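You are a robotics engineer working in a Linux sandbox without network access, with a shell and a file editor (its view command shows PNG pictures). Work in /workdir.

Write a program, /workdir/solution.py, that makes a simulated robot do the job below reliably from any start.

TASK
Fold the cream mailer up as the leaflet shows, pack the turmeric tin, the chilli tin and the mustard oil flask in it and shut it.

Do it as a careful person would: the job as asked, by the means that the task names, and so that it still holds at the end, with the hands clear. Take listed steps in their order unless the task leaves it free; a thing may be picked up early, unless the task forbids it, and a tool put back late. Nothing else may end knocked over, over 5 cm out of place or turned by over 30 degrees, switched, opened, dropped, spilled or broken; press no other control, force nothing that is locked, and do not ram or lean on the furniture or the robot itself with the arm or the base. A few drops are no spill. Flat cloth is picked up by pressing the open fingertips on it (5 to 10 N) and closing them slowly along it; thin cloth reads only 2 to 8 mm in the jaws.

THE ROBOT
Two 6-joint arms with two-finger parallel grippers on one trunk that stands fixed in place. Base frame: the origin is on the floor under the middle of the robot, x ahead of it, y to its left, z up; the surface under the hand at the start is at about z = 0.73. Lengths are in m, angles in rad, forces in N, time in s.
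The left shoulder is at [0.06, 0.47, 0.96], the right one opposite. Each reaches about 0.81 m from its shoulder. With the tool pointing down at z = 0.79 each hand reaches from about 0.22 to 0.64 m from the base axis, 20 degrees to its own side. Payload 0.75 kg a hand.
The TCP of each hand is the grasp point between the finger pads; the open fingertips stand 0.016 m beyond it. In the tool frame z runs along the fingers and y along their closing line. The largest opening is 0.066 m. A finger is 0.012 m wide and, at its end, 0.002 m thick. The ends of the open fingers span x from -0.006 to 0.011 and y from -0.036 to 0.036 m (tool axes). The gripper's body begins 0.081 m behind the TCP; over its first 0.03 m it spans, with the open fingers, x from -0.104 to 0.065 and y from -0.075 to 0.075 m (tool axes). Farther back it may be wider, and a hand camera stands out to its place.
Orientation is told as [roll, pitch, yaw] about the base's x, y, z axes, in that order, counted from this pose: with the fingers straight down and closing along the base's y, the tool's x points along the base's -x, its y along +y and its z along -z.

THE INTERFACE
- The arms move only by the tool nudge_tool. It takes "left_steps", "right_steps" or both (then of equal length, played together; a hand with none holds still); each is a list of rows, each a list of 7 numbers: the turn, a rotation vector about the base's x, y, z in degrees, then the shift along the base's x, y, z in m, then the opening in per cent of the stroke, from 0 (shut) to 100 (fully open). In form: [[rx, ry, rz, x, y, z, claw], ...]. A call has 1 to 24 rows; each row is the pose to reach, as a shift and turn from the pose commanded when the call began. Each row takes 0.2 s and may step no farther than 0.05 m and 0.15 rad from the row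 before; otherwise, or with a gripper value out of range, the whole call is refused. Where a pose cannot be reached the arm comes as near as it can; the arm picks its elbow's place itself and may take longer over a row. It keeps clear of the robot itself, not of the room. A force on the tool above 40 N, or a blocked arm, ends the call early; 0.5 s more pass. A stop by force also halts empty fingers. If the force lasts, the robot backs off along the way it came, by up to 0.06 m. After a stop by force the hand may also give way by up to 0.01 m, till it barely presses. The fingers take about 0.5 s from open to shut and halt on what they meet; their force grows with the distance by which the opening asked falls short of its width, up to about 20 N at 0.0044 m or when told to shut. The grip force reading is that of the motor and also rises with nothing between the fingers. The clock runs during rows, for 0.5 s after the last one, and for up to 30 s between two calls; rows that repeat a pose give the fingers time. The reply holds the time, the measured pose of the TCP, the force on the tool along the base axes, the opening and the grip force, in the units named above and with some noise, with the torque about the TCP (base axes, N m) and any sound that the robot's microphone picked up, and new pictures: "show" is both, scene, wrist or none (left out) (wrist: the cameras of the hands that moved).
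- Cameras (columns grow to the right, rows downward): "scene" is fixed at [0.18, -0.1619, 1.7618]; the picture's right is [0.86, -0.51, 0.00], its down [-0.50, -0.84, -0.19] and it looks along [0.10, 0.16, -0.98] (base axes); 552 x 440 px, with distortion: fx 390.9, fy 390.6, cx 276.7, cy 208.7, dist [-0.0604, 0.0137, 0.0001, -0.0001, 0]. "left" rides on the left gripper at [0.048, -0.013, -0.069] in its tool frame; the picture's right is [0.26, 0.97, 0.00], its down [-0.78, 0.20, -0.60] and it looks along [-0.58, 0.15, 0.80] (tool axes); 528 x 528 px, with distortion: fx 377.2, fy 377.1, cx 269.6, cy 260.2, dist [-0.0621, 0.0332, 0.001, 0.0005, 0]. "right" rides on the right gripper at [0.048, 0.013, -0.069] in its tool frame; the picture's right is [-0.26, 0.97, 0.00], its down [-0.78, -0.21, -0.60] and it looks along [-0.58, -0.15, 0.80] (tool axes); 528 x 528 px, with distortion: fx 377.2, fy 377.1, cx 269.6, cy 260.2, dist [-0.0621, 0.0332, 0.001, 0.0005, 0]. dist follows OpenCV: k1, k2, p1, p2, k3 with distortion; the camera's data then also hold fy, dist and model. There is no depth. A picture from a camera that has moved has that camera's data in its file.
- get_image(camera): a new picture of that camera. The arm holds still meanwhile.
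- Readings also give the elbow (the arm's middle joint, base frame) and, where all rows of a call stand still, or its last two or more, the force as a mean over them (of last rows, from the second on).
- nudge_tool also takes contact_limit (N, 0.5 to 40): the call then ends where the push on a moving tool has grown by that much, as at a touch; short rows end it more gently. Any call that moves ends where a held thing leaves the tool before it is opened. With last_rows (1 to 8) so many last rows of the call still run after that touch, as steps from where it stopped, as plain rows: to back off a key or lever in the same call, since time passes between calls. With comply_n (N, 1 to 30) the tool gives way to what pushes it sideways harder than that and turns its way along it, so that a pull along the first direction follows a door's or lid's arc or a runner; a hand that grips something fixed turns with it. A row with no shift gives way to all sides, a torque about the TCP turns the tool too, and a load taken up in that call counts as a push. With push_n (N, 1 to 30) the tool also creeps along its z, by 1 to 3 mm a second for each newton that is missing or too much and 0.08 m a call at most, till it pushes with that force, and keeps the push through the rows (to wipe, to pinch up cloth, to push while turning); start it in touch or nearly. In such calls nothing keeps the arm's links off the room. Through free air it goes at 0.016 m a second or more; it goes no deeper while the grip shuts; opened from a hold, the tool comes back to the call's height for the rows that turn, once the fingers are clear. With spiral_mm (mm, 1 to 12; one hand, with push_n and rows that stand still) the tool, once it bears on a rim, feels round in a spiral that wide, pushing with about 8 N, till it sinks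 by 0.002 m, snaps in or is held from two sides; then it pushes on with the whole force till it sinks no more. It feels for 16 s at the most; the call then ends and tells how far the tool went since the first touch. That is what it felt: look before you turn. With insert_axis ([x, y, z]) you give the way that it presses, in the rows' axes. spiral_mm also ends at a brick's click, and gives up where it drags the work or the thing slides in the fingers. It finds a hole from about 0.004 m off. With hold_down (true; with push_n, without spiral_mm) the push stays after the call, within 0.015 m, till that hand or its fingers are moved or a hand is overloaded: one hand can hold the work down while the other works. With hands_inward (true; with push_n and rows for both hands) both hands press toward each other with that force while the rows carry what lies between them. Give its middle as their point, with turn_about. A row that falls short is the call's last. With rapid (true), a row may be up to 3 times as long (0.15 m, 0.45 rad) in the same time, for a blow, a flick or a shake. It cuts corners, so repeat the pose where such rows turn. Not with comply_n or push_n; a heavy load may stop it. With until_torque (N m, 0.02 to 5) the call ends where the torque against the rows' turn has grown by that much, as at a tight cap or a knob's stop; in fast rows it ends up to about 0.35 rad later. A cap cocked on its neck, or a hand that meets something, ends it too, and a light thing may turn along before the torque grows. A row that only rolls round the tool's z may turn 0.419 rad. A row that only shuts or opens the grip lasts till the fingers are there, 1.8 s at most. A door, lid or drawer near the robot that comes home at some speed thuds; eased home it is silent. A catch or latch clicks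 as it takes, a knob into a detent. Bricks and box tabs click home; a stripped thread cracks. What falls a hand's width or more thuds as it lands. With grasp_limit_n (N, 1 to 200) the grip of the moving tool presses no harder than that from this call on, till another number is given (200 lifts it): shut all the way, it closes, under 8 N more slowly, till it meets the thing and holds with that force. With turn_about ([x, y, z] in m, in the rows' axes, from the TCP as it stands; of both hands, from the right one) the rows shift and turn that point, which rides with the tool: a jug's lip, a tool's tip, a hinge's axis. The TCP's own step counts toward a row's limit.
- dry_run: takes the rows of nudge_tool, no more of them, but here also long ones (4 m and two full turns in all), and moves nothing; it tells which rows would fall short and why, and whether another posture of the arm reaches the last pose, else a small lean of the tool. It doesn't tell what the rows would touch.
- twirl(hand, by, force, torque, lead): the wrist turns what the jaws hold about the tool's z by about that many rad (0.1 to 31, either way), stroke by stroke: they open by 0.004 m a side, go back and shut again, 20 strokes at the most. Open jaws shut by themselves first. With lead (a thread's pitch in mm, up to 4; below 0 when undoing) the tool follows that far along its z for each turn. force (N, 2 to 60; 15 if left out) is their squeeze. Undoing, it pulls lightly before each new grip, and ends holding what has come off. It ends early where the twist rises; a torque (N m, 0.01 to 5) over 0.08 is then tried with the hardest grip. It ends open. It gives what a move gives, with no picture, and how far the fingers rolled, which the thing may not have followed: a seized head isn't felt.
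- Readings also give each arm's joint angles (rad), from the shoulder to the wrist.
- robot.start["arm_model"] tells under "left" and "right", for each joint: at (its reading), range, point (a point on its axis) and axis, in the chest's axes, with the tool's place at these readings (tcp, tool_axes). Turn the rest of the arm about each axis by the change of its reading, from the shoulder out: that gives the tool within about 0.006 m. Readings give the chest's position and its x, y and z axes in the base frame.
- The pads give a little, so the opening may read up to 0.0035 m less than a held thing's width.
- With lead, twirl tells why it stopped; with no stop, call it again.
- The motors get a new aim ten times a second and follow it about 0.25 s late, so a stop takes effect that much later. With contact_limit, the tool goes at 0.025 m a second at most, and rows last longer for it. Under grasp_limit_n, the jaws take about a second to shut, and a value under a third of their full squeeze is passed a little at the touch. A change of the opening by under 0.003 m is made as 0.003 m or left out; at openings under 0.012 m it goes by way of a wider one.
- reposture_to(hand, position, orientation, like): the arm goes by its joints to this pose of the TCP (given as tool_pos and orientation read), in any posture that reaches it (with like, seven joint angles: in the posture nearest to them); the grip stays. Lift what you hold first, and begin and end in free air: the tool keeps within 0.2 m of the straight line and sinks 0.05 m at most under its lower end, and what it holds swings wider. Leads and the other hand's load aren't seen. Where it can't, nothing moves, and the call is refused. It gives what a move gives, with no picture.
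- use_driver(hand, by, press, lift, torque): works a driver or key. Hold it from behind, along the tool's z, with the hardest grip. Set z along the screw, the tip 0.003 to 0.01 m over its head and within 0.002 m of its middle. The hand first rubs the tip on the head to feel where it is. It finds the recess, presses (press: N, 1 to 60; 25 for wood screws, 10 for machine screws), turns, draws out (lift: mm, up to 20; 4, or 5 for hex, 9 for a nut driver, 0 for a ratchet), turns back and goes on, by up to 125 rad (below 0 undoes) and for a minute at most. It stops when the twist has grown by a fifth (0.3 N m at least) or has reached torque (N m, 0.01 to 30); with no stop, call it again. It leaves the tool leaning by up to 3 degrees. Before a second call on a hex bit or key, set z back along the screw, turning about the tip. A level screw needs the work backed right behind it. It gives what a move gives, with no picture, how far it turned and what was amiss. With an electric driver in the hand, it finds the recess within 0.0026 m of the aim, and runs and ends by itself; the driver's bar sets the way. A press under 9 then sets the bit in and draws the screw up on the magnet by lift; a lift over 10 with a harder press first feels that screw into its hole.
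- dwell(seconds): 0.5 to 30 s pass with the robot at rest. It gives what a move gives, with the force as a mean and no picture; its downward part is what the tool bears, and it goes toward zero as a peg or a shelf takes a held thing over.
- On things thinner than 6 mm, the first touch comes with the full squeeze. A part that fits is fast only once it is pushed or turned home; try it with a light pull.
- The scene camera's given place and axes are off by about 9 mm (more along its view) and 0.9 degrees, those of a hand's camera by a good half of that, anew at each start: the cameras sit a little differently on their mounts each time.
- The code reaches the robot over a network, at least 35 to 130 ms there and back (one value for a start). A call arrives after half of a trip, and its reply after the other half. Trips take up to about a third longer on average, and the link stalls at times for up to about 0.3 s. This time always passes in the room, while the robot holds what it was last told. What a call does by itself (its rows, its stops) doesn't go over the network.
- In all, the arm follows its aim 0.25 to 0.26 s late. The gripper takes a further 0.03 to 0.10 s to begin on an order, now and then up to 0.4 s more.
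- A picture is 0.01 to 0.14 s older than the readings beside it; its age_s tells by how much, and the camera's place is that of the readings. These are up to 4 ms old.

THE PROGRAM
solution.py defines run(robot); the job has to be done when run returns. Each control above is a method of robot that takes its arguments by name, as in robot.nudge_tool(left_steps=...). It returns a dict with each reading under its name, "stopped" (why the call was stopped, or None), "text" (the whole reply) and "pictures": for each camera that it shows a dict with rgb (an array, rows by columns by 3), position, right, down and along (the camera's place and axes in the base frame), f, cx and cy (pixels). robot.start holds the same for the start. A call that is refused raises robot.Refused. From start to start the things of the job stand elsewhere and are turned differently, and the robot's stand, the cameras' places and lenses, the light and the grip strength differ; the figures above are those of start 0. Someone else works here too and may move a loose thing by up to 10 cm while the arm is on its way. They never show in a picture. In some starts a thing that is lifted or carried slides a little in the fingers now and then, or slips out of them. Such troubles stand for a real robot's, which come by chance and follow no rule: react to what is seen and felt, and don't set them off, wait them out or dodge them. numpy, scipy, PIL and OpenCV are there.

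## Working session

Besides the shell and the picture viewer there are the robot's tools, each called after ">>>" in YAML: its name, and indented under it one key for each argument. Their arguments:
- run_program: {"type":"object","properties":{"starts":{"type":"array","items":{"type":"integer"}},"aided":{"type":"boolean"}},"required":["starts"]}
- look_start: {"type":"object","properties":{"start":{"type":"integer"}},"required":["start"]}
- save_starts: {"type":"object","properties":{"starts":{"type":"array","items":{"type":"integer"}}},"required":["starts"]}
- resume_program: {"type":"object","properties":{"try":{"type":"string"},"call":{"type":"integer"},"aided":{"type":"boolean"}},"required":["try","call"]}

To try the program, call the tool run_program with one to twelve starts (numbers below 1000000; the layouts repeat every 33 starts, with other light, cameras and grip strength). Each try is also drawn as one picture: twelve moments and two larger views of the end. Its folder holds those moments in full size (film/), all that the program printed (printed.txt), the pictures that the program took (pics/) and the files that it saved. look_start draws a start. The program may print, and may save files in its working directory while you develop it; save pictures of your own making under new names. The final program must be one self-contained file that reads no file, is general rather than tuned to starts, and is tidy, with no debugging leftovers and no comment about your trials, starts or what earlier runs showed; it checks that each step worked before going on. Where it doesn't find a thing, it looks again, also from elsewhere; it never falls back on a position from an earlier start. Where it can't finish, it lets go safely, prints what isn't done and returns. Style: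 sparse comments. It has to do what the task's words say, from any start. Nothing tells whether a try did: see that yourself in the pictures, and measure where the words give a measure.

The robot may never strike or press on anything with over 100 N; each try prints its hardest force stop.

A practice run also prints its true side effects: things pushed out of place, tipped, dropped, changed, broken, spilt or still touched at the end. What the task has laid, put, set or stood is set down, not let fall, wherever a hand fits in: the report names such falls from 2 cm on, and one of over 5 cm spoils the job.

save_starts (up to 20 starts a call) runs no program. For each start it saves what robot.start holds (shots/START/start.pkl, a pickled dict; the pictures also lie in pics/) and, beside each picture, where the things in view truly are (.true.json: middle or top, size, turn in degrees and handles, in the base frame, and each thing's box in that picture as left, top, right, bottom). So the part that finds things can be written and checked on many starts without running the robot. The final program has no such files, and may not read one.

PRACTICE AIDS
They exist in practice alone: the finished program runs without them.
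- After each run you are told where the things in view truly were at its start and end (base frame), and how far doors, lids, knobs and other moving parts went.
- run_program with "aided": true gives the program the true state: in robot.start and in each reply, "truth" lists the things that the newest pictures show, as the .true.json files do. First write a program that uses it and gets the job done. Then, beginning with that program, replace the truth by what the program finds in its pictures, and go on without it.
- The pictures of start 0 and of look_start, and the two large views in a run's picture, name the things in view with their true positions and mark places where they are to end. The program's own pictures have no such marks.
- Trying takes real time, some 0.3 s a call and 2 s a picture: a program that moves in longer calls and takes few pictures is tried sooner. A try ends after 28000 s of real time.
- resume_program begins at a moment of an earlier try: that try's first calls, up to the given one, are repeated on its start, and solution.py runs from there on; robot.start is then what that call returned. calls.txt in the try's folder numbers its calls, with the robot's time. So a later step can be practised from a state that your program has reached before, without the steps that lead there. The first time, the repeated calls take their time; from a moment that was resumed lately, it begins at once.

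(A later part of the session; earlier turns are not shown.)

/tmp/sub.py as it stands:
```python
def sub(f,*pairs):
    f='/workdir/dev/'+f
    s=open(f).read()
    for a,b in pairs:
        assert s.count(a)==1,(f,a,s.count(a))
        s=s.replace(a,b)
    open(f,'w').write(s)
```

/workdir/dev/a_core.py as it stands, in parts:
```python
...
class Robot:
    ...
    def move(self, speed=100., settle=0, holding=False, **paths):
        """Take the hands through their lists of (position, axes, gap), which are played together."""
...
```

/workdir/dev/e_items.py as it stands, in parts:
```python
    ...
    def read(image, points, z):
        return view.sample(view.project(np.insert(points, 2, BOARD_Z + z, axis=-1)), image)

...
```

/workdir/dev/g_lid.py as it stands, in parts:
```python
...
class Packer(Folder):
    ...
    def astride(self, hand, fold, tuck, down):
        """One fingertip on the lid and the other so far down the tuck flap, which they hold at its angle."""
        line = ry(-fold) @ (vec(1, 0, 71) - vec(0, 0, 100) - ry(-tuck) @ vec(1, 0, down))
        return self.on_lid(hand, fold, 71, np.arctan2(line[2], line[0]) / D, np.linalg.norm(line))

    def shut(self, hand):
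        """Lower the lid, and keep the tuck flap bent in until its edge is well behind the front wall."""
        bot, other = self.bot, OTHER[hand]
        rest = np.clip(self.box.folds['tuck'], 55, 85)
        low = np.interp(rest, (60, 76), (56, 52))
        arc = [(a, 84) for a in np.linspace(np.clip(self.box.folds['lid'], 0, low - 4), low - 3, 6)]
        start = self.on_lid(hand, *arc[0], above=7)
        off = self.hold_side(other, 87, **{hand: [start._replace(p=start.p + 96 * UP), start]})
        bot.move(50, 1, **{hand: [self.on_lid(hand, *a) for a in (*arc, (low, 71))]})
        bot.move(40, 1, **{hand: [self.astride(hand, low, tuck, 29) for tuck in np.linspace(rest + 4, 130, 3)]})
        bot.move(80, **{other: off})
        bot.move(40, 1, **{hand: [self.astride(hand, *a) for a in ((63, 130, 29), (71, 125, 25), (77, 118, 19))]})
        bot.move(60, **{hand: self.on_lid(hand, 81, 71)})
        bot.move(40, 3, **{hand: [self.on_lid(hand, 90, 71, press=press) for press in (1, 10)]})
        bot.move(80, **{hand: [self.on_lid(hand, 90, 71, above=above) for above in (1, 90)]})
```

```bash
cd /workdir; cat dev/d_see.py dev/e_items.py dev/z_dev.py dev/full.py dev/e15.py dev/e12.py dev/mk.sh dev/sm.sh dev/tt.sh
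```

```text
# ---------------------------------------------------------------- seeing the mailer

HINGES = list(PANELS)[1:]
WAYS = 12


def panel_edges():
    """Points along the panels' edges, with their panel, direction and outward way, and each panel's bounding lines."""
    def on_hinge(name, point):
        _, pivot, axis, _ = PANELS[name]
        return abs((point - pivot) @ np.abs(axis[1::-1])) < 2.2

    rows, bounds = [], np.zeros((len(PANELS), 10, 3))
    for k, (name, panel) in enumerate(PANELS.items()):
        corners = vec(*panel.outline)
        for i, (a, b) in enumerate(zip(corners, np.roll(corners, -1, 0))):
            length, t = np.linalg.norm(b - a), unit(b - a)
            out = vec(t[1], -t[0]) * np.sign(vec(t[1], -t[0]) @ (a - corners.mean(0)))
            bounds[k, i] = *out, -out @ a
            if not any(p.parent == name and on_hinge(n, a) and on_hinge(n, b) for n, p in PANELS.items()):
                crease = k > 0 and on_hinge(name, a) and on_hinge(name, b)
                count = max(1, round(length / 5))
                rows += [(k, crease, *(a + t * length * (j + .5) / count), 1, *t, 0, *out, 0) for j in range(count)]
    rows = np.array(rows)
    return rows[:, 0].astype(int), rows[:, 1] > 0, rows[:, 2:].reshape(-1, 3, 3), bounds


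EDGE_PANEL, EDGE_IS_CREASE, EDGE_AXES, BOUNDS = panel_edges()
CORNERS = np.array([[(*panel.outline[min(i, len(panel.outline) - 1)], 1) for i in range(10)] for panel in PANELS.values()])


class Shape:
    """The mailer's panels and edges in the base frame."""

    def __init__(self, box):
        self.p, self.R = map(np.array, zip(*box.frames().values()))
        self.points, self.along, self.out = np.einsum('nij,nkj->kni', self.R[EDGE_PANEL], EDGE_AXES)
        self.points += self.p[EDGE_PANEL]
        self.corners = self.p[:, None] + CORNERS @ self.R.transpose(0, 2, 1)
        folds = np.abs(vec(*box.folds.values()))
        shown = vec(*[not (name in box.locked and 'ear' in name) for name in PANELS])
        self.weight = np.where(EDGE_IS_CREASE, .6 * np.clip(folds / 40 - .25, 0, 1)[EDGE_PANEL], 1) * shown[EDGE_PANEL]

    def hidden(self, eye, points):
        local = (np.r_[[eye], points] - self.p[:, None]) @ self.R
        ray, local = local[:, :1] - local[:, 1:], local[:, 1:]
        share = (1 - local[..., 2]) / (ray[..., 2] + 1e-9)
        hit = local + ray * share[..., None]
        hit[..., 2] = 1
        within = (BOUNDS @ hit.transpose(0, 2, 1)).max(1) < .5
        return (within & (share < 1) & (share * np.linalg.norm(eye - points, axis=1) > 2.5)).any(0)

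    def visible(self, eye):
        """An edge whose cut is turned away from the eye shows the rim of its near face."""
        normal, to_eye = self.R[EDGE_PANEL, :, 2], eye - self.points
        away = ((self.out * to_eye).sum(1) < 0) | EDGE_IS_CREASE
        return self.points + normal * (CARD / 2 * away * np.sign((normal * to_eye).sum(1)))[:, None]


class Sight:
    """What a view shows: where there is card (+1) and board (-1), and how strong an edge runs in each direction."""

    def __init__(self, view, board):
        self.view, self.pose, self.covered = view, view.pose, view.covered()
        red, blue = view.soft[..., 0], view.soft[..., 2]
        card = (red > .97 * blue) & (blue > .52 * red) & (red > 45)
        self.card = (card.astype(np.float32) - is_blue(view.soft)) * ~self.covered * view.mask(board)
        self.worth = 1 if view.hand else 3
        logs = np.log(view.rgb[..., ::2].astype(np.float32) + 15)
        v, u = np.mgrid[-7:8, -7:8]
        self.edges = []
        for angle in np.arange(WAYS) * 180 / WAYS:
            along, across = u * cos(angle) + v * sin(angle), v * cos(angle) - u * sin(angle)
            kernel = across * np.exp(-along ** 2 / 18 - across ** 2 / 1.3)
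            slope = (cv2.filter2D(logs, -1, kernel / (kernel * across).sum()) ** 2).mean(-1)
            self.edges.append(cv2.GaussianBlur(slope / (slope + .05 ** 2), (0, 0), 1.))
        self.edges = np.concatenate(self.edges)

    def strength(self, uv, way):
        return self.view.sample(uv + np.stack([0 * way, way * self.view.size[1]], -1)[:, None], self.edges)

    def trace(self, shape):
        """The edge points that the view should show: their numbers, pixels, steps in pixels and directions."""
        view = self.view
        points = shape.visible(view.pose[0])
        uv = view.project(points)
        k = np.flatnonzero(view.inside(uv) & (shape.weight > 0))
        k = k[~self.covered[uv[k, 1].astype(int), uv[k, 0].astype(int)]]
        k = k[~shape.hidden(view.pose[0], shape.points[k])]
        step = (view.project(points[k] + shape.along[k]) - uv[k]) * 5
        return k, uv[k], step, np.round(np.arctan2(step[:, 1], step[:, 0]) / np.pi * WAYS).astype(int) % WAYS

    def silhouette(self, shape):
        mask = np.zeros(self.card.shape, np.uint8)
        for outline in np.round(np.clip(self.view.project(shape.corners), -2e3, 2e3) * 16).astype(np.int32):
            cv2.fillConvexPoly(mask, outline, 1, shift=4)
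        return mask

    def score(self, shape, slack):
        k, uv, step, way = self.trace(shape)
        total = cv2.sumElems(cv2.copyTo(self.card, self.silhouette(shape)))[0] / 5
        if len(k):
            length, t = np.linalg.norm(step, axis=1), unit(step)
            found = self.strength(uv[:, None] + t[:, None, ::-1] * [1, -1] * vec(-slack, 0, slack)[:, None], way).max(1)
            (u, v), (tu, tv) = uv.T.astype(np.float32), t.T.astype(np.float32)
            i, j = np.nonzero((np.abs(u[:, None] - u) < 9) & (np.abs(v[:, None] - v) < 9))
            du, dv = u[i] - u[j], v[i] - v[j]
            same = ((np.abs(du * tu[j] + dv * tv[j]) < length[j] / 2 + .01) & (np.abs(dv * tu[j] - du * tv[j]) < 2 + slack)
                    & (np.abs(tu[i] * tu[j] + tv[i] * tv[j]) > .95))
            doubles = np.bincount(j, same, len(k))
            total += ((found - .4) * length * shape.weight[k] / np.maximum(doubles, 1)).sum()
        return total * self.worth


def shift_box(sight, box, reach):
    """Move the mailer to where its outline best covers the card in the scene view."""
    view, start, best = sight.view, box.place, (-np.inf, None)
    card = cv2.copyMakeBorder(sight.card, *[reach] * 4, cv2.BORDER_CONSTANT, value=0)
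    middle = view.project(box.point(0, 0, 25))
    for yaw in np.arange(-reach, reach + 1, 3) * .7:
        box.place = start + [0, 0, yaw]
        mask = sight.silhouette(Shape(box))
        x, y, w, h = cv2.boundingRect(mask)
        scores = cv2.matchTemplate(card[y:y + h + 2 * reach, x:x + w + 2 * reach],
                                   mask[y:y + h, x:x + w].astype(np.float32), cv2.TM_CCORR)
        _, score, _, spot = cv2.minMaxLoc(scores)
        if score > best[0]:
            best = score, vec(*view.on_plane(middle + spot - reach, BOARD_Z + 25)[0, :2], box.place[2])
    box.place = best[1]


def support(sights, box, slack=1.5):
    shape = Shape(box)
    return sum(sight.score(shape, slack) for sight in sights)


def chain_moves(names):
    """Changes of hinges that follow each other, singly and such that the last panel stays about where it is."""
    return [{name: 1} for name in names] + [{a: 1, b: -k} for a, b in zip(names, names[1:]) for k in (1, 2)]


def place_moves(box):
    """Changes of place, also such that the upright walls lean to keep their tops where they are."""
    moves = [{'x': 1}, {'y': 1}, {'yaw': .5}]
    if box.folds['front'] > 50:
        moves += [{'x': 1, 'front': -1.1}]
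        if box.folds['back'] > 50:
            moves += [{'x': 1, 'back': .45}, {'x': 1, 'front': -1.1, 'back': .45}, {'x': 1, 'front': -1.1, 'back': 1.1, 'lid': -1.1}]
    return [move for move in moves if box.locked.isdisjoint(move)]


def climb(sights, box, moves, steps):
    """Make moves for as long as the views bear the model out better."""
    best, state = support(sights, box), (box.place, box.folds)
    for step in steps:
        for _ in range(8):
            before = best
            for move, size in itertools.product(moves, (step, -step)):
                box.place = state[0] + size * vec(*[move.get(key, 0) for key in ('x', 'y', 'yaw')])
                box.folds = {name: fold + size * move.get(name, 0) for name, fold in state[1].items()}
                if (new := support(sights, box)) > best + 2 * step:
                    best, state = new, (box.place, box.folds)
            if best == before:
                break
    box.place, box.folds = state
    return best


def choose(sights, box, options):
    """Take that one of the optional angles which, after a little change, the views bear out best."""
    def score(option):
        box.folds = {**box.folds, **option}
        return support(sights, box, 2.5)

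    found = []
    for option in sorted(options, key=score)[-3:]:
        box.folds = {**box.folds, **option}
        found.append((climb(sights, box, chain_moves([name for name in option if name != 'base']), (4, 2)), box.folds))
    box.folds = max(found, key=lambda f: f[0])[1]


def refine(sights, box, names, reaches):
    """Fit place and hinges to the nearest edges, while each camera may lie a little off its reading."""
    start = np.r_[box.place, [box.folds[n] for n in names], np.zeros(3 * len(sights))]
    spread = np.r_[10, 10, 4, np.full(len(names), 2.), np.full(3 * len(sights), 1.)]

    def apply(x):
        box.place = x[:3].copy()
        box.folds.update(zip(names, x[3:]))
        for sight, offset in zip(sights, x[3 + len(names):].reshape(-1, 3)):
            sight.view.pose = sight.pose[0] + offset, sight.pose[1]
        return Shape(box)

    x = start.copy()
    for reach in reaches:
        shape, marks = apply(x), []
        for sight in sights:
            k, uv, step, way = sight.trace(shape)
            if not len(k):
                continue
            n, d = unit(step)[:, ::-1] * [1, -1], np.arange(-reach - 1, reach + 1.1, .5)
            profile = sight.strength(uv[:, None] + n[:, None] * d[:, None], way)
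            crest = (profile >= np.roll(profile, 1, 1)) & (profile >= np.roll(profile, -1, 1)) & (np.abs(d) <= reach)
            offset, strength = peak(d, profile, profile * crest * np.exp(-.5 * (d / reach) ** 2))
            weight = np.clip(strength - .25, 0, 1) * shape.weight[k] * np.minimum(np.linalg.norm(step, axis=1), 8) / 8
            marks.append((sight.view, k, n, offset, weight / (1 + (2 * offset / reach) ** 2)))
        if not marks:
            return

        def pixels(shape):
            return np.concatenate([(view.project(shape.points[k]) * n).sum(1) for view, k, n, _, _ in marks])

        now = pixels(shape)
        J = np.array([pixels(apply(x + dx)) - now for dx in np.eye(len(x)) * .01]).T / .01
        offset, weight = (np.concatenate([m[i] for m in marks]) for i in (3, 4))
        x += np.linalg.solve(J.T @ (J * weight[:, None]) + np.diag(spread ** -2.),
                             J.T @ (weight * offset) - (x - start) / spread ** 2)
    apply(x)


def angles_to_try(name):
    if name.endswith('outer'):
        hand = name.split()[0]
        return [{name: a, f'{hand} top': b / 2, f'{hand} inner': b / 2} for a in range(0, 91, 10) for b in range(0, 181, 20)]
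    if name == 'back':
        return ([{'base': 0, 'back': a, 'lid': b} for a in range(0, 111, 5) for b in (0, 15)]
                + [{'base': a, 'back': a, 'lid': 0} for a in range(10, 50, 5)])
    return [{name: a} for a in range(-20, 96 if name == 'lid' else 136, 5)]


def fit_box(views, board, box, hoped):
    """Bring the model into line with the views, the scene's last, after an attempt to fold hinges to the hoped angles.

    Returns the share of the model's outline that is filled with card.
    """
    sights = [Sight(view, board) for view in views]
    found, start = [], (box.place, box.folds)
    for change in ({}, hoped) if hoped else ({},):
        box.place, box.folds = start[0], {**start[1], **change}
        shift_box(sights[-1], box, 51)
        found.append((climb(sights, box, place_moves(box), (8, 4, 2)), box.place, box.folds))
    _, box.place, box.folds = max(found, key=lambda f: f[0])
    free = [name for name in HINGES if name not in box.locked]
    for _ in range(2):
        for name in hoped:
            if not name.endswith(('top', 'inner')):
                choose(sights, box, angles_to_try(name))
        for chain in (['front'], ['back', 'lid']):
            if box.folds[chain[0]] > 10:
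                climb(sights, box, chain_moves([name for name in chain if name in free]), (3, 1.5))
        climb(sights, box, place_moves(box), (6, 2, 1))
        refine(sights, box, free, (3, 2, 2))
    inside = [sight.card[sight.silhouette(Shape(box)) > 0] for sight in sights]
    return min((card > 0).sum() / ((card != 0).sum() + 20) for card in inside if len(card))


# ---------------------------------------------------------------- seeing the tins and the flask

Item = namedtuple('Item', 'name hand width height slot roll')
TURMERIC = Item('turmeric tin', 'left', 41, 26, 50, 12)
CHILLI = Item('chilli tin', 'left', 41, 26, -53, -14)
FLASK = Item('mustard oil flask', 'right', 34, 21, 0, 0)
ITEMS = TURMERIC, CHILLI, FLASK
Spot = namedtuple('Spot', 'centre yaw')


def label_edge(item, yaw):
    """Pairs of points round the item's white label: one on its coloured rim, and one on the label."""
    if item is FLASK:
        rows = np.array([(x, 11 * s, 0, s) for s in (1, -1) for x in np.linspace(-17, 17, 9)]
                        + [(20.2 * s, y, s, 0) for s in (1, -1) for y in np.linspace(-8, 8, 5)])
        points, out = rows[:, :2], rows[:, 2:]
    else:
        out = np.array([(cos(a), sin(a)) for a in range(0, 360, 12)])
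        points = 17.7 * out
    return np.stack([points + 1.7 * out, points - 2.2 * out]) @ rz(yaw)[:2, :2].T


def rough_places(view, item, tint, bounds):
    """The few places (x, y, yaw) that look most like the item's label."""
    xs, ys = (np.arange(*b, 2.) for b in bounds)
    top, yaws, scores = view.from_above(xs, ys, BOARD_Z + item.height, tint), range(0, 180, 15 if item is FLASK else 180), []
    for yaw in yaws:
        rim, label = (np.histogram2d(*points.T, [np.arange(-27, 28, 2)] * 2)[0] for points in label_edge(item, yaw))
        scores.append(cv2.filter2D(np.minimum(top, .3), -1, rim) - cv2.filter2D(np.abs(top), -1, label))
    best = np.max(scores, axis=0)
    for _ in range(8):
        j, i = cv2.minMaxLoc(best)[3]
        yield xs[i], ys[j], yaws[np.argmax([score[i, j] for score in scores])]
        cv2.circle(best, (j, i), 6, -100, -1)


def find_items(view, bounds):
    """Where the items lie that a view shows within the bounds (x, y). Only ratios count, so that shadows do no harm."""
    r, g, b = view.soft.transpose(2, 0, 1)
    red, yellow, green, pale = (r - g) / (r + 15), (g - b) / (r + 15), (g - np.maximum(r, b)) / (g + 15), np.log(b + 15)

    def read(image, points, z):
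        return view.sample(view.project(np.insert(points, 2, BOARD_Z + z, axis=-1)), image)

    found = {}
    for item in ITEMS:
        tint, z, best = red - np.abs(yellow) if item is CHILLI else 1.5 * yellow - red.clip(0), item.height, 0
        for place in rough_places(view, item, tint, bounds):
            turns = range(-12, 13, 2) if item is FLASK else [0]
            tries = np.array(list(itertools.product(turns, range(-4, 5), range(-4, 5))))[:, [1, 2, 0]] + place
            rim, label = np.repeat(np.stack([label_edge(item, place[2] + a) for a in turns], 1), 81, 1) + tries[:, None, :2]
            contrast = np.minimum((read(tint, rim, z) - read(tint, label, z).clip(0)) / .06,
                                  (read(pale, label, z) - read(pale, rim, z)) / .15)
            scores = (contrast.clip(0) / (1 + np.abs(contrast))).mean(1)
            weights = np.exp(40 * (scores - scores.max()))
            *centre, yaw = weights @ tries / weights.sum()
            inside = centre + label_edge(item, yaw)[1] * vec(.2, .45, .7)[:, None, None]
            sure = (contrast[scores.argmax()] / .7).clip(0, 1).mean() > .84 and np.percentile(read(red, inside, z), 85) < .19
            if item is FLASK:
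                way = vec(cos(yaw), sin(yaw))
                cap = (read(green, centre + np.arange(29, 38)[:, None] * [[way], [-way]], 15).mean(1) * [1, -1]).sum()
                centre, yaw, sure = centre + 7 * way * np.sign(cap), yaw + 180 * (cap < 0), sure and abs(cap) > .04
            if sure and scores.max() > best:
                found[item], best = Spot(vec(*centre), yaw), scores.max()
    return found


# ================================================================ development only
import pickle, os, sys, time, traceback
np.set_printoptions(precision=2, suppress=True, linewidth=170)
class Proxy:
    def __init__(s, robot): s._r = robot; s.start = robot.start; s.Refused = robot.Refused; s.n = 0; s.truth = {}; s.log = []
    def __getattr__(s, name):
        f = getattr(s._r, name)
        def call(**kw):
            r = f(**kw); s.n += 1
            for t in r.get('truth') or []: s.truth[t['name'].replace('cream mailer ', '')] = dict(t, n=s.n)
            odd = [l for l in r['text'].split('\n') if not re.match(r'(left_|right_|chest|t:|left joints|right joints|taken)', l)]
            if odd: print('  NOTE', s.n, name, odd)
            return r
        return call
def angles(bot, cams=('scene',), tag=''):
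    p = bot.robot; n0 = p.n
    for c in cams: snap(bot, c)
    T = {k: v for k, v in p.truth.items() if v['n'] > n0}
    short = lambda k: ''.join(w[0] for w in k.split()).upper()
    print(tag, f'[{p.n}]', 'box', *([T['cream mailer'][k] for k in ('centre', 'yaw', 'tilt')] if 'cream mailer' in T else []), {short(k): v['now'] for k, v in sorted(T.items()) if 'now' in v and abs(v['now']) > .5})
def snap(bot, cam):
    return bot.look(cam)
_look = Robot.look
def _logged_look(self, camera):
    v = _look(self, camera)
    if isinstance(self.robot, Proxy):
        os.makedirs('views', exist_ok=True)
        pickle.dump(dict(cam=camera, rgb=v.rgb, K=v.K, dist=v.dist, pose=v.pose, hands={h: (*a.pose(), a.gap) for h, a in self.arms.items()}, q={h: a.q for h, a in self.arms.items()},
                         truth={k: t for k, t in self.robot.truth.items() if t['n'] == self.robot.n}), open(f'views/{self.robot.n:03d}_{camera}.pkl', 'wb'))
    return v
Robot.look = _logged_look
def checkpoint(bot, name, **extra):
    r = bot.robot; bot.robot = None; rep = bot.reply; bot.reply = None
    state = {k: v for k, v in bot.__dict__.items() if k != 'arms'}; state['arms'] = {h: dict(a.__dict__, command=tuple(a.command[:2])) for h, a in bot.arms.items()}
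    pickle.dump((state, extra, r.n), open(f'ck_{name}.pkl', 'wb')); bot.robot = r; bot.reply = rep
    print('checkpoint', name, 'at call', r.n)
def restore(robot, path):
    state, extra, n = pickle.load(open(path, 'rb'))
    bot = Robot.__new__(Robot); bot.__dict__.update(state); bot.robot = Proxy(robot); bot.robot.n = n; bot.reply = robot.start
    for h, d in list(bot.arms.items()):
        a = Arm.__new__(Arm); a.__dict__.update(dict(goal=d.get('aim'), push=np.zeros(3), finger=0, load=np.zeros(6), anchored=True)); a.__dict__.update(d); bot.arms[h] = a; a.command = Pose(*a.command[:2], a.claw)
    return bot, extra
def tip(bot, h, f=0):
    a = bot.arms[h]; p, R = a.pose(); return p + R @ tip_point(a.gap, f)
_take = Robot.take
def _logged_take(self, reply):
    _take(self, reply)
    with open('joints.pkl', 'ab') as f:
        pickle.dump({h: (a.q, None if a.command is None else inverse(h, *a.command[:2]), a.goal, a.force, reply[h + '_ft_torque'], a.gap, reply[h + '_grip_force']) for h, a in self.arms.items()}, f)
Robot.take = _logged_take
def where(bot, box, h, f=0): return box.local(h, tip(bot, h, f * SIDE[h])).round(1)
def true_box(bot, cams=('scene',)):
    angles(bot, cams); t = bot.robot.truth['cream mailer']; return vec(1000 * t['centre'][0], 1000 * t['centre'][1], (t['yaw'] + 180) % 180 - 90)
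TRACE = dict(cams=None, box=None)
def _trace(bot, what):
    if TRACE['cams'] is None: return
    box = TRACE['box']; fr = sys._getframe(2)
    if fr.f_code.co_name == 'go': fr = fr.f_back
    print(f"{fr.f_code.co_name[:10]} t{bot.reply['t']:.0f}", *[f"{h[0].upper()} {box.local(h, tip(bot, h, round(a.finger))).round(0).astype(int).tolist()} g{a.gap:.0f} F{a.force.round(0).astype(int).tolist()}".replace(', ', ',') for h, a in bot.arms.items()], end=' ')
    angles(bot, TRACE['cams']) if TRACE['cams'] and fr.f_code.co_name != 'rest' else print(f'[{bot.robot.n}]')
_move, _wait = Robot.move, Robot.wait
def _m(self, *a, **k):
    try: _move(self, *a, **k)
    finally: _trace(self, 'move')
def _w(self, *a, **k): _wait(self, *a, **k); _trace(self, 'wait')
Robot.move, Robot.wait = _m, _w
SHORT = {'front': 'FW', 'back': 'BW', 'lid': 'L', 'tuck': 'TF', 'base': 'base'}
for _h in HANDS:
    for _a, _b in dict(FE='front ear', BE='back ear', OW='outer', WT='top', IW='inner', LW='wing').items(): SHORT[_h + ' ' + _b] = _h[0].upper() + _a
def compare(job):
    p = job.bot.robot; T = {k: v for k, v in p.truth.items() if v['n'] > p.n - 3}
    tr = {''.join(w[0] for w in k.split()).upper(): v['now'] for k, v in T.items() if 'now' in v}
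    t = T.get('cream mailer'); out = [f"SEEN[{p.n}] t{job.bot.reply['t']:.0f}", '%.0f,%.0f,%.1f' % tuple(job.box.place)]
    if t: out.append('(%.0f,%.0f,%.0f,tilt%s)' % (1000 * t['centre'][0], 1000 * t['centre'][1], (t['yaw'] + 180) % 180 - 90, t['tilt']))
    for k, v in job.box.folds.items():
        w = tr.get(SHORT[k])
        if k not in job.box.locked and (abs(v) > 3 or (w and abs(w) > 2)) or (w and abs(w - v) > 3): out.append(f"{SHORT[k]}{v:.0f}" + (f"/{w:.0f}" if w is not None else ''))
    for it in ITEMS:
        sp, t = job.spots.get(it), T.get(it.name)
        loc = lambda c: '%.0f,%.0f' % tuple(job.box.local('left', vec(*c[:2], 0))[:2])
        out.append(f"{it.name[0]}:" + (loc(sp.centre) if sp else '-') + (f"/{loc(1000 * vec(*t['centre']))}" + (f" TILT{t['tilt']}" if t['tilt'] else '') if t and (not sp or t['tilt'] or np.linalg.norm(sp.centre - 1000 * vec(*t['centre'][:2])) > 6) else ''))
    print(*out)
_survey, _attempt = Job.survey, Job.attempt
def _s(self, hoped):
    TRACE['box'] = self.box
    try: _survey(self, hoped)
    finally: compare(self)
    r = self.bot.robot; bot = self.bot
    state = {k: v for k, v in bot.__dict__.items() if k not in ('arms', 'robot', 'reply')}
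    state['arms'] = {h: dict(a.__dict__, command=tuple(a.command[:2])) for h, a in bot.arms.items()}
    extra = dict(place=self.box.place, folds=self.box.folds, locked=self.box.locked, spots={it.name: tuple(sp) for it, sp in self.spots.items()},
                 job={k: v for k, v in self.__dict__.items() if k not in ('bot', 'box', 'pose', 'spots', 'packed')})
    pickle.dump((state, extra, r.n), open(f'ck_{r.n}.pkl', 'wb'))
def _a(self, step):
    print('STEP', step.name); _attempt(self, step)
Job.survey, Job.attempt = _s, _a
def resume(robot, path, cams=()):
    bot, ex = restore(robot, '/workdir/runs/' + path); box = Box(ex['place']); box.folds.update(ex['folds']); box.locked = ex['locked']
    job = Job(bot, box, ex['job'].get('board', BLANK[:4]), 700); job.__dict__.update(ex['job']); job.spots = {it: Spot(*ex['spots'][it.name][:2]) for it in ITEMS if it.name in ex['spots']}
    job.packed = {it: (np.abs(box.local('left', vec(*sp.centre, 0))[:2]) < [34, 72]).all() for it, sp in job.spots.items()}
    TRACE.update(cams=cams, box=box); return job
_run = run
def full(robot):
    TRACE.update(cams=(), box=Box((348, -20, 0)))
    _run(Proxy(robot))
def steps(job, n=99):
    try:
        while n and (step := job.forming_step() or job.closing_step()):
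            job.attempt(step); n -= 1
    except Trouble as t: print('Not done:', t)
def run(robot):
    full(robot)
def fine_steps():
    mv = Robot.move
    def fine(self, speed=100., settle=0, holding=False, **paths):
        if len(paths) == 1 and isinstance(next(iter(paths.values())), list) and sys._getframe(1).f_code.co_name != 'go':
            (h, ps), = paths.items()
            for p in ps: mv(self, speed, settle, holding, **{h: p})
        else: mv(self, speed, settle, holding, **paths)
    Robot.move = fine
def run(robot):
    job = resume(robot, '067_start128/ck_303.pkl', ('scene', 'left', 'right'))
    fine_steps()
    job.shut('left')
    job.survey({'lid': 90, 'tuck': 89})
def fine_steps():
    mv = Robot.move
    def fine(self, speed=100., settle=0, holding=False, **paths):
        if len(paths) == 1 and isinstance(next(iter(paths.values())), list) and sys._getframe(1).f_code.co_name != 'go':
            (h, ps), = paths.items()
            for p in ps: mv(self, speed, settle, holding, **{h: p})
        else: mv(self, speed, settle, holding, **paths)
    Robot.move = fine
def run(robot):
    job = resume(robot, '057_start47/ck_342.pkl', ('scene', 'left'))
    fine_steps()
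    job.shut('left')
    job.survey({'lid': 90, 'tuck': 89})
cd /workdir; cat dev/[a-h]_*.py dev/z_dev.py dev/$1.py > solution.py; python3 -m py_compile solution.py
for n in "$@"; do for d in /workdir/runs/${n}_*; do echo "## $d"; grep -E "^(SEEN|STEP|Not done|The mailer|Traceback|calibration|[a-z ]+: [a-z])|Error|NOTE" $d/printed.txt | sed 's/^  NOTE/ N/' | cut -c1-${W:-200}; done; done
sed "s/'//g; s/, 0.743//; s/: /:/g; s/, /,/g" /workdir/runs/$1_*/printed.txt | sed -E 's/,?[LR](FE|BE|OW|WT|IW):[0-9.-]+//g' | grep -v "stops so far: [0-9]*,the hardest at [0-9]* N\]$" | cut -c1-${W:-230}
```

```bash
cd /workdir; sh dev/tt.sh 068 | tail -40; ls runs | tail -30
```

```text
fine t694 L [58,-26,139] g64 F[1,-1,1] R [-24,119,123] g38 F[-2,-2,1]  [308] box [0.333,-0.017] -89.0 0 {BW:89.2,FW:89.9,LLW:93.8,L:-1.3,RLW:92.8,TF:79.5}
fine t696 L [58,-26,138] g64 F[1,0,2] R [-23,87,64] g38 F[-3,-2,2]  [312] box [0.333,-0.017] -89.0 0 {BW:89.2,FW:89.9,LLW:93.8,L:-1.3,RLW:92.8,TF:79.5}
fine t697 L [58,-26,138] g64 F[0,-2,1] R [-21,85,60] g38 F[-3,-2,7]  [316] box [0.333,-0.017] -89.0 0 {BW:89.2,FW:89.9,LLW:93.8,L:-1.3,RLW:92.8,TF:79.5}
fine t699 L [58,-26,137] g64 F[0,0,2] R [-24,85,59] g38 F[1,3,20]  [320] box [0.333,-0.017] -89.0 0 {BW:89.3,FW:89.9,LLW:93.8,L:-1.3,RLW:92.8,TF:79.5}
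fine t700 L [53,-26,136] g64 F[3,-5,-1] R [-25,86,56] g38 F[1,3,22]  [324] box [0.331,-0.02] -88.0 0 {BW:89.3,FW:89.9,LLW:93.8,RLW:92.7,TF:79.5}
fine t701 L [38,-25,135] g64 F[5,-7,0] R [-25,86,57] g38 F[1,3,24]  [328] box [0.331,-0.02] -88.0 0 {BW:90.8,FW:89.9,L:7.2,RLW:92.7,TF:79.5}
fine t703 L [25,-25,133] g64 F[2,-3,-2] R [-25,86,57] g38 F[3,2,24]  [332] box [0.331,-0.021] -88.0 0 {BW:91.5,FW:89.9,L:15.5,RLW:92.7,TF:79.5}
fine t704 L [10,-25,127] g64 F[5,-7,0] R [-25,86,57] g38 F[1,4,24]  [336] box [0.331,-0.021] -87.0 0 {BW:91.5,FW:89.9,L:26.4,RLW:92.7,TF:79.5}
fine t706 L [-2,-25,120] g64 F[5,-6,0] R [-26,86,56] g38 F[2,1,24]  [340] box [0.331,-0.021] -88.0 0 {BW:91.5,FW:89.9,L:36.4,RLW:101.3,TF:79.5}
fine t707 L [-11,-25,110] g64 F[4,-6,0] R [-26,86,56] g38 F[2,3,24]  [344] box [0.331,-0.021] -88.0 0 {BW:91.5,FW:89.9,L:46.2,RLW:103.8,TF:79.5}
fine t708 L [-5,-26,100] g64 F[-2,4,3] R [-25,86,56] g38 F[2,3,23]  [348] box [0.331,-0.021] -88.0 0 {BW:91.5,FW:89.9,L:49.4,RLW:105.0,TF:79.3}
fine t710 L [-3,-26,99] g45 F[1,-1,4] R [-26,86,57] g38 F[3,3,24]  [352] box [0.331,-0.021] -88.0 0 {BW:91.5,FW:89.9,L:49.0,RLW:104.9,TF:90.9}
fine t712 L [-6,-26,97] g36 F[2,-6,0] R [-25,86,57] g38 F[2,2,24]  [356] box [0.331,-0.021] -88.0 0 {BW:91.5,FW:89.9,L:51.3,RLW:105.9,TF:110.5}
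fine t715 L [-11,-28,99] g27 F[-4,0,2] R [-25,86,57] g38 F[1,2,25]  [360] box [0.331,-0.021] -88.0 0 {BW:86.1,FW:89.9,L:59.4,RLW:106.1,TF:114.6}
fine t716 L [-11,-28,99] g27 F[-1,-2,2] R [-25,88,57] g38 F[2,2,-2]  [364] box [0.332,-0.023] -88.0 0 {BW:87.3,FW:89.9,L:58.2,RLW:106.1,TF:114.6}
fine t717 L [-10,-27,99] g27 F[-1,-2,1] R [-23,97,67] g38 F[2,4,-3]  [368] box [0.335,-0.022] -88.0 0 {BW:89.3,FW:89.9,L:56.4,RLW:106.1,TF:114.6}
fine t719 L [-10,-27,99] g27 F[-1,-2,1] R [-22,117,121] g38 F[2,4,-3]  [372] box [0.336,-0.022] -88.0 0 {BW:89.3,FW:89.9,L:56.3,RLW:106.1,TF:114.6}
  NOTE 373 nudge_tool [stopped in row 5 (left hand):the held thing left the tool; the commanded pose is now the measured one]
fine t722 L [-14,-26,85] g27 F[0,-2,2] R [-23,118,123] g38 F[3,2,-4]  [377] box [0.344,-0.019] -86.0 0 {BW:90.9,FW:89.9,L:68.0,RLW:92.8,TF:107.0}
fine t723 L [-17,-25,74] g26 F[0,-2,2] R [-23,118,123] g38 F[3,2,-2]  [381] box [0.345,-0.019] -86.0 0 {BW:91.4,FW:89.9,L:75.6,RLW:92.8,TF:100.9}
fine t725 L [-18,-24,69] g26 F[0,1,-2] R [-24,118,123] g38 F[3,2,-2]  [385] box [0.345,-0.019] -86.0 0 {BW:91.4,FW:89.9,L:79.6,RLW:92.8,TF:98.5}
fine t728 L [-17,-23,64] g66 F[-2,6,2] R [-23,118,123] g38 F[2,1,-2]  [389] box [0.344,-0.019] -86.0 0 {BW:91.5,FW:89.5,L:83.2,RLW:92.8,TF:95.8}
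fine t730 L [-18,-24,53] g66 F[1,1,6] R [-24,118,123] g38 F[2,1,-2]  [393] box [0.344,-0.019] -86.0 0 {BW:91.4,FW:89.0,L:91.0,RLW:92.8,TF:88.6}
fine t731 L [-18,-23,53] g66 F[2,-3,14] R [-24,119,123] g38 F[2,1,-2]  [397] box {BW:91.5,FW:89.0,L:90.9,RLW:92.8,TF:88.6}
fine t732 L [-19,-23,53] g66 F[0,0,1] R [-24,119,124] g38 F[2,0,-2]  [401] box {BW:91.5,FW:89.0,L:90.9,RLW:92.8,TF:88.6}
fine t734 L [-20,-22,139] g66 F[0,0,-2] R [-24,118,124] g38 F[2,1,-3]  [405] box {BW:91.5,FW:89.0,L:90.9,RLW:92.8,TF:88.6}
fine t741 L [6,172,195] g66 F[3,-1,-2] R [-5,172,196] g66 F[3,1,-2]  [410] box {BW:91.5,FW:89.0,LLW:93.7,L:90.9,RLW:92.8,TF:88.6}
SEEN[415] t742 350,-15,4.5 L92/91 TF81/89 LLW92/94 LWT90/97 LIW90/82 RLW91/93 RWT90/96 RIW90/83 t:-1,55 c:-11,-51 m:3,-5
050_start0
051_start0
052_start0
052_start3
053_start0
054_start14
054_start3
055_start10
055_start14
055_start28
055_start5
056_start22
057_start38
057_start43
057_start47
057_start61
058_start47
059_start47
060_start47
061_start47
062_start47
063_start47
064_start47
065_start47
066_start47
067_start101
067_start109
067_start121
067_start128
068_start128
```

```bash
cd /workdir; cat /tmp/sub.py; python3 - <<'E'
exec(open('/tmp/sub.py').read())
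sub('g_lid.py',("""for tuck in np.linspace(rest + 4, 130, 3)]})
        bot.move(80, **{other: off})
""","""for tuck in (rest + 4, 102)]})
        bot.move(80, **{other: off})
        bot.move(40, 1, **{hand: [self.astride(hand, low, tuck, 29) for tuck in (116, 130)]})
"""))
E
sh dev/mk.sh e15; tail -22 dev/g_lid.py
```

```text
def sub(f,*pairs):
    f='/workdir/dev/'+f
    s=open(f).read()
    for a,b in pairs:
        assert s.count(a)==1,(f,a,s.count(a))
        s=s.replace(a,b)
    open(f,'w').write(s)

    def astride(self, hand, fold, tuck, down):
        """One fingertip on the lid and the other so far down the tuck flap, which they hold at its angle."""
        line = ry(-fold) @ (vec(1, 0, 71) - vec(0, 0, 100) - ry(-tuck) @ vec(1, 0, down))
        return self.on_lid(hand, fold, 71, np.arctan2(line[2], line[0]) / D, np.linalg.norm(line))

    def shut(self, hand):
        """Lower the lid, and keep the tuck flap bent in until its edge is well behind the front wall."""
        bot, other = self.bot, OTHER[hand]
        rest = np.clip(self.box.folds['tuck'], 55, 85)
        low = np.interp(rest, (60, 76), (56, 52))
        arc = [(a, 84) for a in np.linspace(np.clip(self.box.folds['lid'], 0, low - 4), low - 3, 6)]
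        start = self.on_lid(hand, *arc[0], above=7)
        off = self.hold_side(other, 87, **{hand: [start._replace(p=start.p + 96 * UP), start]})
        bot.move(50, 1, **{hand: [self.on_lid(hand, *a) for a in (*arc, (low, 71))]})
        bot.move(40, 1, **{hand: [self.astride(hand, low, tuck, 29) for tuck in (rest + 4, 102)]})
        bot.move(80, **{other: off})
        bot.move(40, 1, **{hand: [self.astride(hand, low, tuck, 29) for tuck in (116, 130)]})
        bot.move(40, 1, **{hand: [self.astride(hand, *a) for a in ((63, 130, 29), (71, 125, 25), (77, 118, 19))]})
        bot.move(60, **{hand: self.on_lid(hand, 81, 71)})
        bot.move(40, 3, **{hand: [self.on_lid(hand, 90, 71, press=press) for press in (1, 10)]})
        bot.move(80, **{hand: [self.on_lid(hand, 90, 71, above=above) for above in (1, 90)]})
```

>>> resume_program:
  try: "067_start128"
  call: 303
  aided: true

```text
start 128: the program ran to its end; ended at 740 s after 113 calls; force stops 0; side effects: none; picture: runs/069_start128/film.png
truly, at the start (base frame, m): cream mailer middle [0.298, -0.07, 0.743], turned -90.0 degrees; turmeric tin middle [0.281, 0.173, 0.755], turned 113.0 degrees; cream mailer inside top [0.302, -0.07, 0.744], turned -90.0 degrees; chilli tin middle [0.421, 0.242, 0.755], turned 43.0 degrees; mustard oil flask middle [0.417, -0.298, 0.752], turned -99.0 degrees; cream mailer left inner wall middle [0.298, 0.103, 0.743], turned to -0.0 degrees (shut 90.0, open 0.0); cream mailer back wall middle [0.375, -0.07, 0.743], turned to -0.0 degrees (shut 90.0, open 0.0); cream mailer left wall top middle [0.298, 0.075, 0.743], turned to -0.0 degrees (shut 90.0, open 0.0); cream mailer right outer wall middle [0.298, -0.187, 0.743], turned to 0.0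 degrees (shut 90.0, open 0.0); blue styling board middle [0.363, -0.07, 0.736], turned -90.0 degrees; cream mailer right back ear middle [0.373, -0.18, 0.743], turned to 0.0 degrees (shut 90.0, open 0.0); cream mailer left back ear middle [0.373, 0.04, 0.743], turned to 0.0 degrees (shut 90.0, open 0.0); cream mailer right wall top middle [0.298, -0.215, 0.743], turned to -0.0 degrees (shut 90.0, open 0.0); cream mailer front wall middle [0.221, -0.07, 0.743], turned to 0.0 degrees (shut 90.0, open 0.0); cream mailer left outer wall middle [0.298, 0.047, 0.743], turned to 0.0 degrees (shut 90.0, open 0.0); cream mailer right front ear middle [0.223, -0.18, 0.743], turned to -0.0 degrees (shut 90.0, open 0.0)
truly, at the end (base frame, m): cream mailer right wall top middle [0.338, -0.109, 0.795], turned to 96.1 degrees (shut 90.0, open 0.0); cream mailer left wall top middle [0.33, 0.068, 0.795], turned to 96.8 degrees (shut 90.0, open 0.0); cream mailer right outer wall middle [0.338, -0.112, 0.769], turned to 89.5 degrees (shut 90.0, open 0.0); cream mailer right lid wing middle [0.336, -0.102, 0.774], turned to 92.8 degrees (shut 90.0, open 0.0); cream mailer right inner wall middle [0.337, -0.107, 0.769], turned to 83.1 degrees (shut 90.0, open 0.0); cream mailer left outer wall middle [0.33, 0.07, 0.769], turned to 89.5 degrees (shut 90.0, open 0.0); cream mailer left lid wing middle [0.33, 0.06, 0.774], turned to 93.7 degrees (shut 90.0, open 0.0); cream mailer left inner wall middle [0.33, 0.065, 0.769], turned to 82.4 degrees (shut 90.0, open 0.0); cream mailer lid middle [0.334, -0.021, 0.793], turned to 90.9 degrees (shut 90.0, open 0.0); blue styling board middle [0.363, -0.07, 0.736], turned -90.0 degrees; cream mailer front wall middle [0.282, -0.023, 0.769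], turned to 89.0 degrees (shut 90.0, open 0.0); cream mailer tuck flap middle [0.284, -0.023, 0.768], turned to 88.6 degrees (shut 90.0, open 0.0); cream mailer back wall middle [0.384, -0.019, 0.769], turned to 91.5 degrees (shut 90.0, open 0.0); red towel middle [0.521, 0.428, 0.755], its own corners [[0.614, 0.356, 0.731], [0.507, 0.448, 0.731], [0.471, 0.362, 0.731], [0.602, 0.472, 0.731]], 21% lying open; mailer leaflet middle [0.685, -0.115, 0.863], turned -91.0 degrees
truly, parts that move: cream mailer left inner wall turns from 90 (shut) to 0 (open) degrees: -0 at the start, -0 to 82.4 on the way, 82.4 at the end; cream mailer back wall turns from 90 (shut) to 0 (open) degrees: -0 at the start, -0 to 91.5 on the way, 91.5 at the end; cream mailer left wall top turns from 90 (shut) to 0 (open) degrees: -0 at the start, -0 to 96.8 on the way, 96.8 at the end; cream mailer right outer wall turns from 90 (shut) to 0 (open) degrees: 0 at the start, 0 to 89.5 on the way, 89.5 at the end; cream mailer right back ear turns from 90 (shut) to 0 (open) degrees: 0 at the start, 0 to 89.4 on the way, 89.4 at the end; cream mailer left back ear turns from 90 (shut) to 0 (open) degrees: 0 at the start, 0 to 89.4 on the way, 89.4 at the end; cream mailer right wall top turns from 90 (shut) to 0 (open) degrees: -0 at the start, -0 to 97.7 on the way, 96.1 at the end; cream mailer front wall turns from 90 (shut) to 0 (open) degrees: 0 at the start, 0 to 89.9 on the way, 89 at the end
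96.8, 'L': 52.2, 'RFE': 89.5, 'RIW': 83.2, 'RLW': 92.8, 'ROW': 89.5, 'RWT': 96.9, 'TF': 121.4}
fine t719 L [-8,-27,98] g26 F[0,-2,1] R [-23,118,122] g38 F[2,1,-2]  [376] box [0.332, -0.022, 0.743] -88.0 0 {'BW': 91.4, 'FW': 89.9, 'LIW': 82.4, 'LWT': 96.8, 'L': 51.9, 'RFE': 89.5, 'RIW': 83.2, 'RLW': 92.8, 'ROW': 89.5, 'RWT': 96.8, 'TF': 130.6}
fine t721 L [-14,-27,88] g27 F[0,-2,4] R [-23,118,123] g38 F[2,1,-3]  [380] box [0.333, -0.022, 0.743] -88.0 0 {'BW': 91.4, 'FW': 89.9, 'LIW': 82.4, 'LWT': 96.8, 'L': 61.9, 'RIW': 83.2, 'RLW': 92.8, 'ROW': 89.5, 'RWT': 96.8, 'TF': 129.8}
fine t722 L [-17,-27,79] g27 F[-1,0,3] R [-23,118,123] g38 F[1,1,-2]  [384] box [0.333, -0.022, 0.743] -88.0 0 {'BW': 91.5, 'FW': 89.9, 'LIW': 82.4, 'LWT': 96.8, 'L': 69.4, 'RIW': 83.1, 'RLW': 92.8, 'ROW': 89.5, 'RWT': 96.1, 'TF': 125.8}
fine t724 L [-19,-26,72] g27 F[-1,0,-2] R [-23,118,123] g38 F[1,0,-2]  [388] box [0.333, -0.021, 0.743] -88.0 0 {'BW': 91.5, 'FW': 89.9, 'LIW': 82.4, 'LWT': 96.8, 'L': 75.8, 'RIW': 83.1, 'RLW': 92.8, 'ROW': 89.5, 'RWT': 96.1, 'TF': 121.2}
fine t727 L [-18,-24,66] g66 F[-1,5,2] R [-23,118,124] g38 F[1,2,-2]  [392] box [0.334, -0.021, 0.743] -88.0 0 {'BW': 91.5, 'FW': 89.4, 'LWT': 96.8, 'L': 80.3, 'RFE': 89.5, 'RIW': 83.1, 'RLW': 92.8, 'ROW': 89.5, 'RWT': 96.1, 'TF': 97.9}
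fine t728 L [-18,-24,55] g66 F[1,-1,4] R [-23,119,124] g38 F[1,2,-3]  [396] box {'BW': 91.4, 'FW': 89.1, 'LWT': 96.8, 'L': 90.1, 'RFE': 89.4, 'RIW': 83.1, 'RLW': 92.8, 'ROW': 89.5, 'RWT': 96.1, 'TF': 89.4}
fine t730 L [-19,-23,54] g66 F[2,-6,13] R [-23,119,124] g38 F[2,1,-2]  [400] box {'BW': 91.5, 'FW': 89.0, 'LIW': 82.4, 'LWT': 96.8, 'L': 90.9, 'RFE': 89.5, 'RIW': 83.1, 'RLW': 92.8, 'ROW': 89.5, 'RWT': 96.1, 'TF': 88.6}
fine t731 L [-20,-22,54] g66 F[-1,4,0] R [-23,119,124] g38 F[1,1,-2]  [404] box {'BW': 91.5, 'FW': 89.0, 'LIW': 82.4, 'LWT': 96.8, 'L': 90.9, 'RFE': 89.5, 'RIW': 83.1, 'RLW': 92.8, 'ROW': 89.5, 'RWT': 96.1, 'TF': 88.6}
fine t733 L [-19,-25,143] g66 F[0,0,-1] R [-23,119,124] g38 F[1,1,-1]  [408] box {'BW': 91.5, 'FW': 89.0, 'L': 90.9, 'RFE': 89.5, 'RIW': 83.1, 'RLW': 92.8, 'ROW': 89.5, 'RWT': 96.1, 'TF': 88.6}
fine t740 L [6,169,196] g66 F[4,-1,-2] R [-6,170,196] g66 F[3,1,-2]  [413] box {'BW': 91.5, 'FW': 89.0, 'LIW': 82.4, 'LLW': 93.7, 'LOW': 89.5, 'LWT': 96.8, 'L': 90.9, 'RFE': 89.5, 'RIW': 83.1, 'RLW': 92.8, 'ROW': 89.5, 'RWT': 96.1, 'TF': 88.6}
SEEN[416] t740 340,-18,3.0 L92/91 TF135/89 LLW92/94 LWT90/97 LIW90/82 RLW91/93 RWT90/96 RIW90/83 t:8,57 c:1,-49 m:13,-2
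```

```bash
cd /workdir; sh dev/mk.sh full
```

```text
(no output)
```

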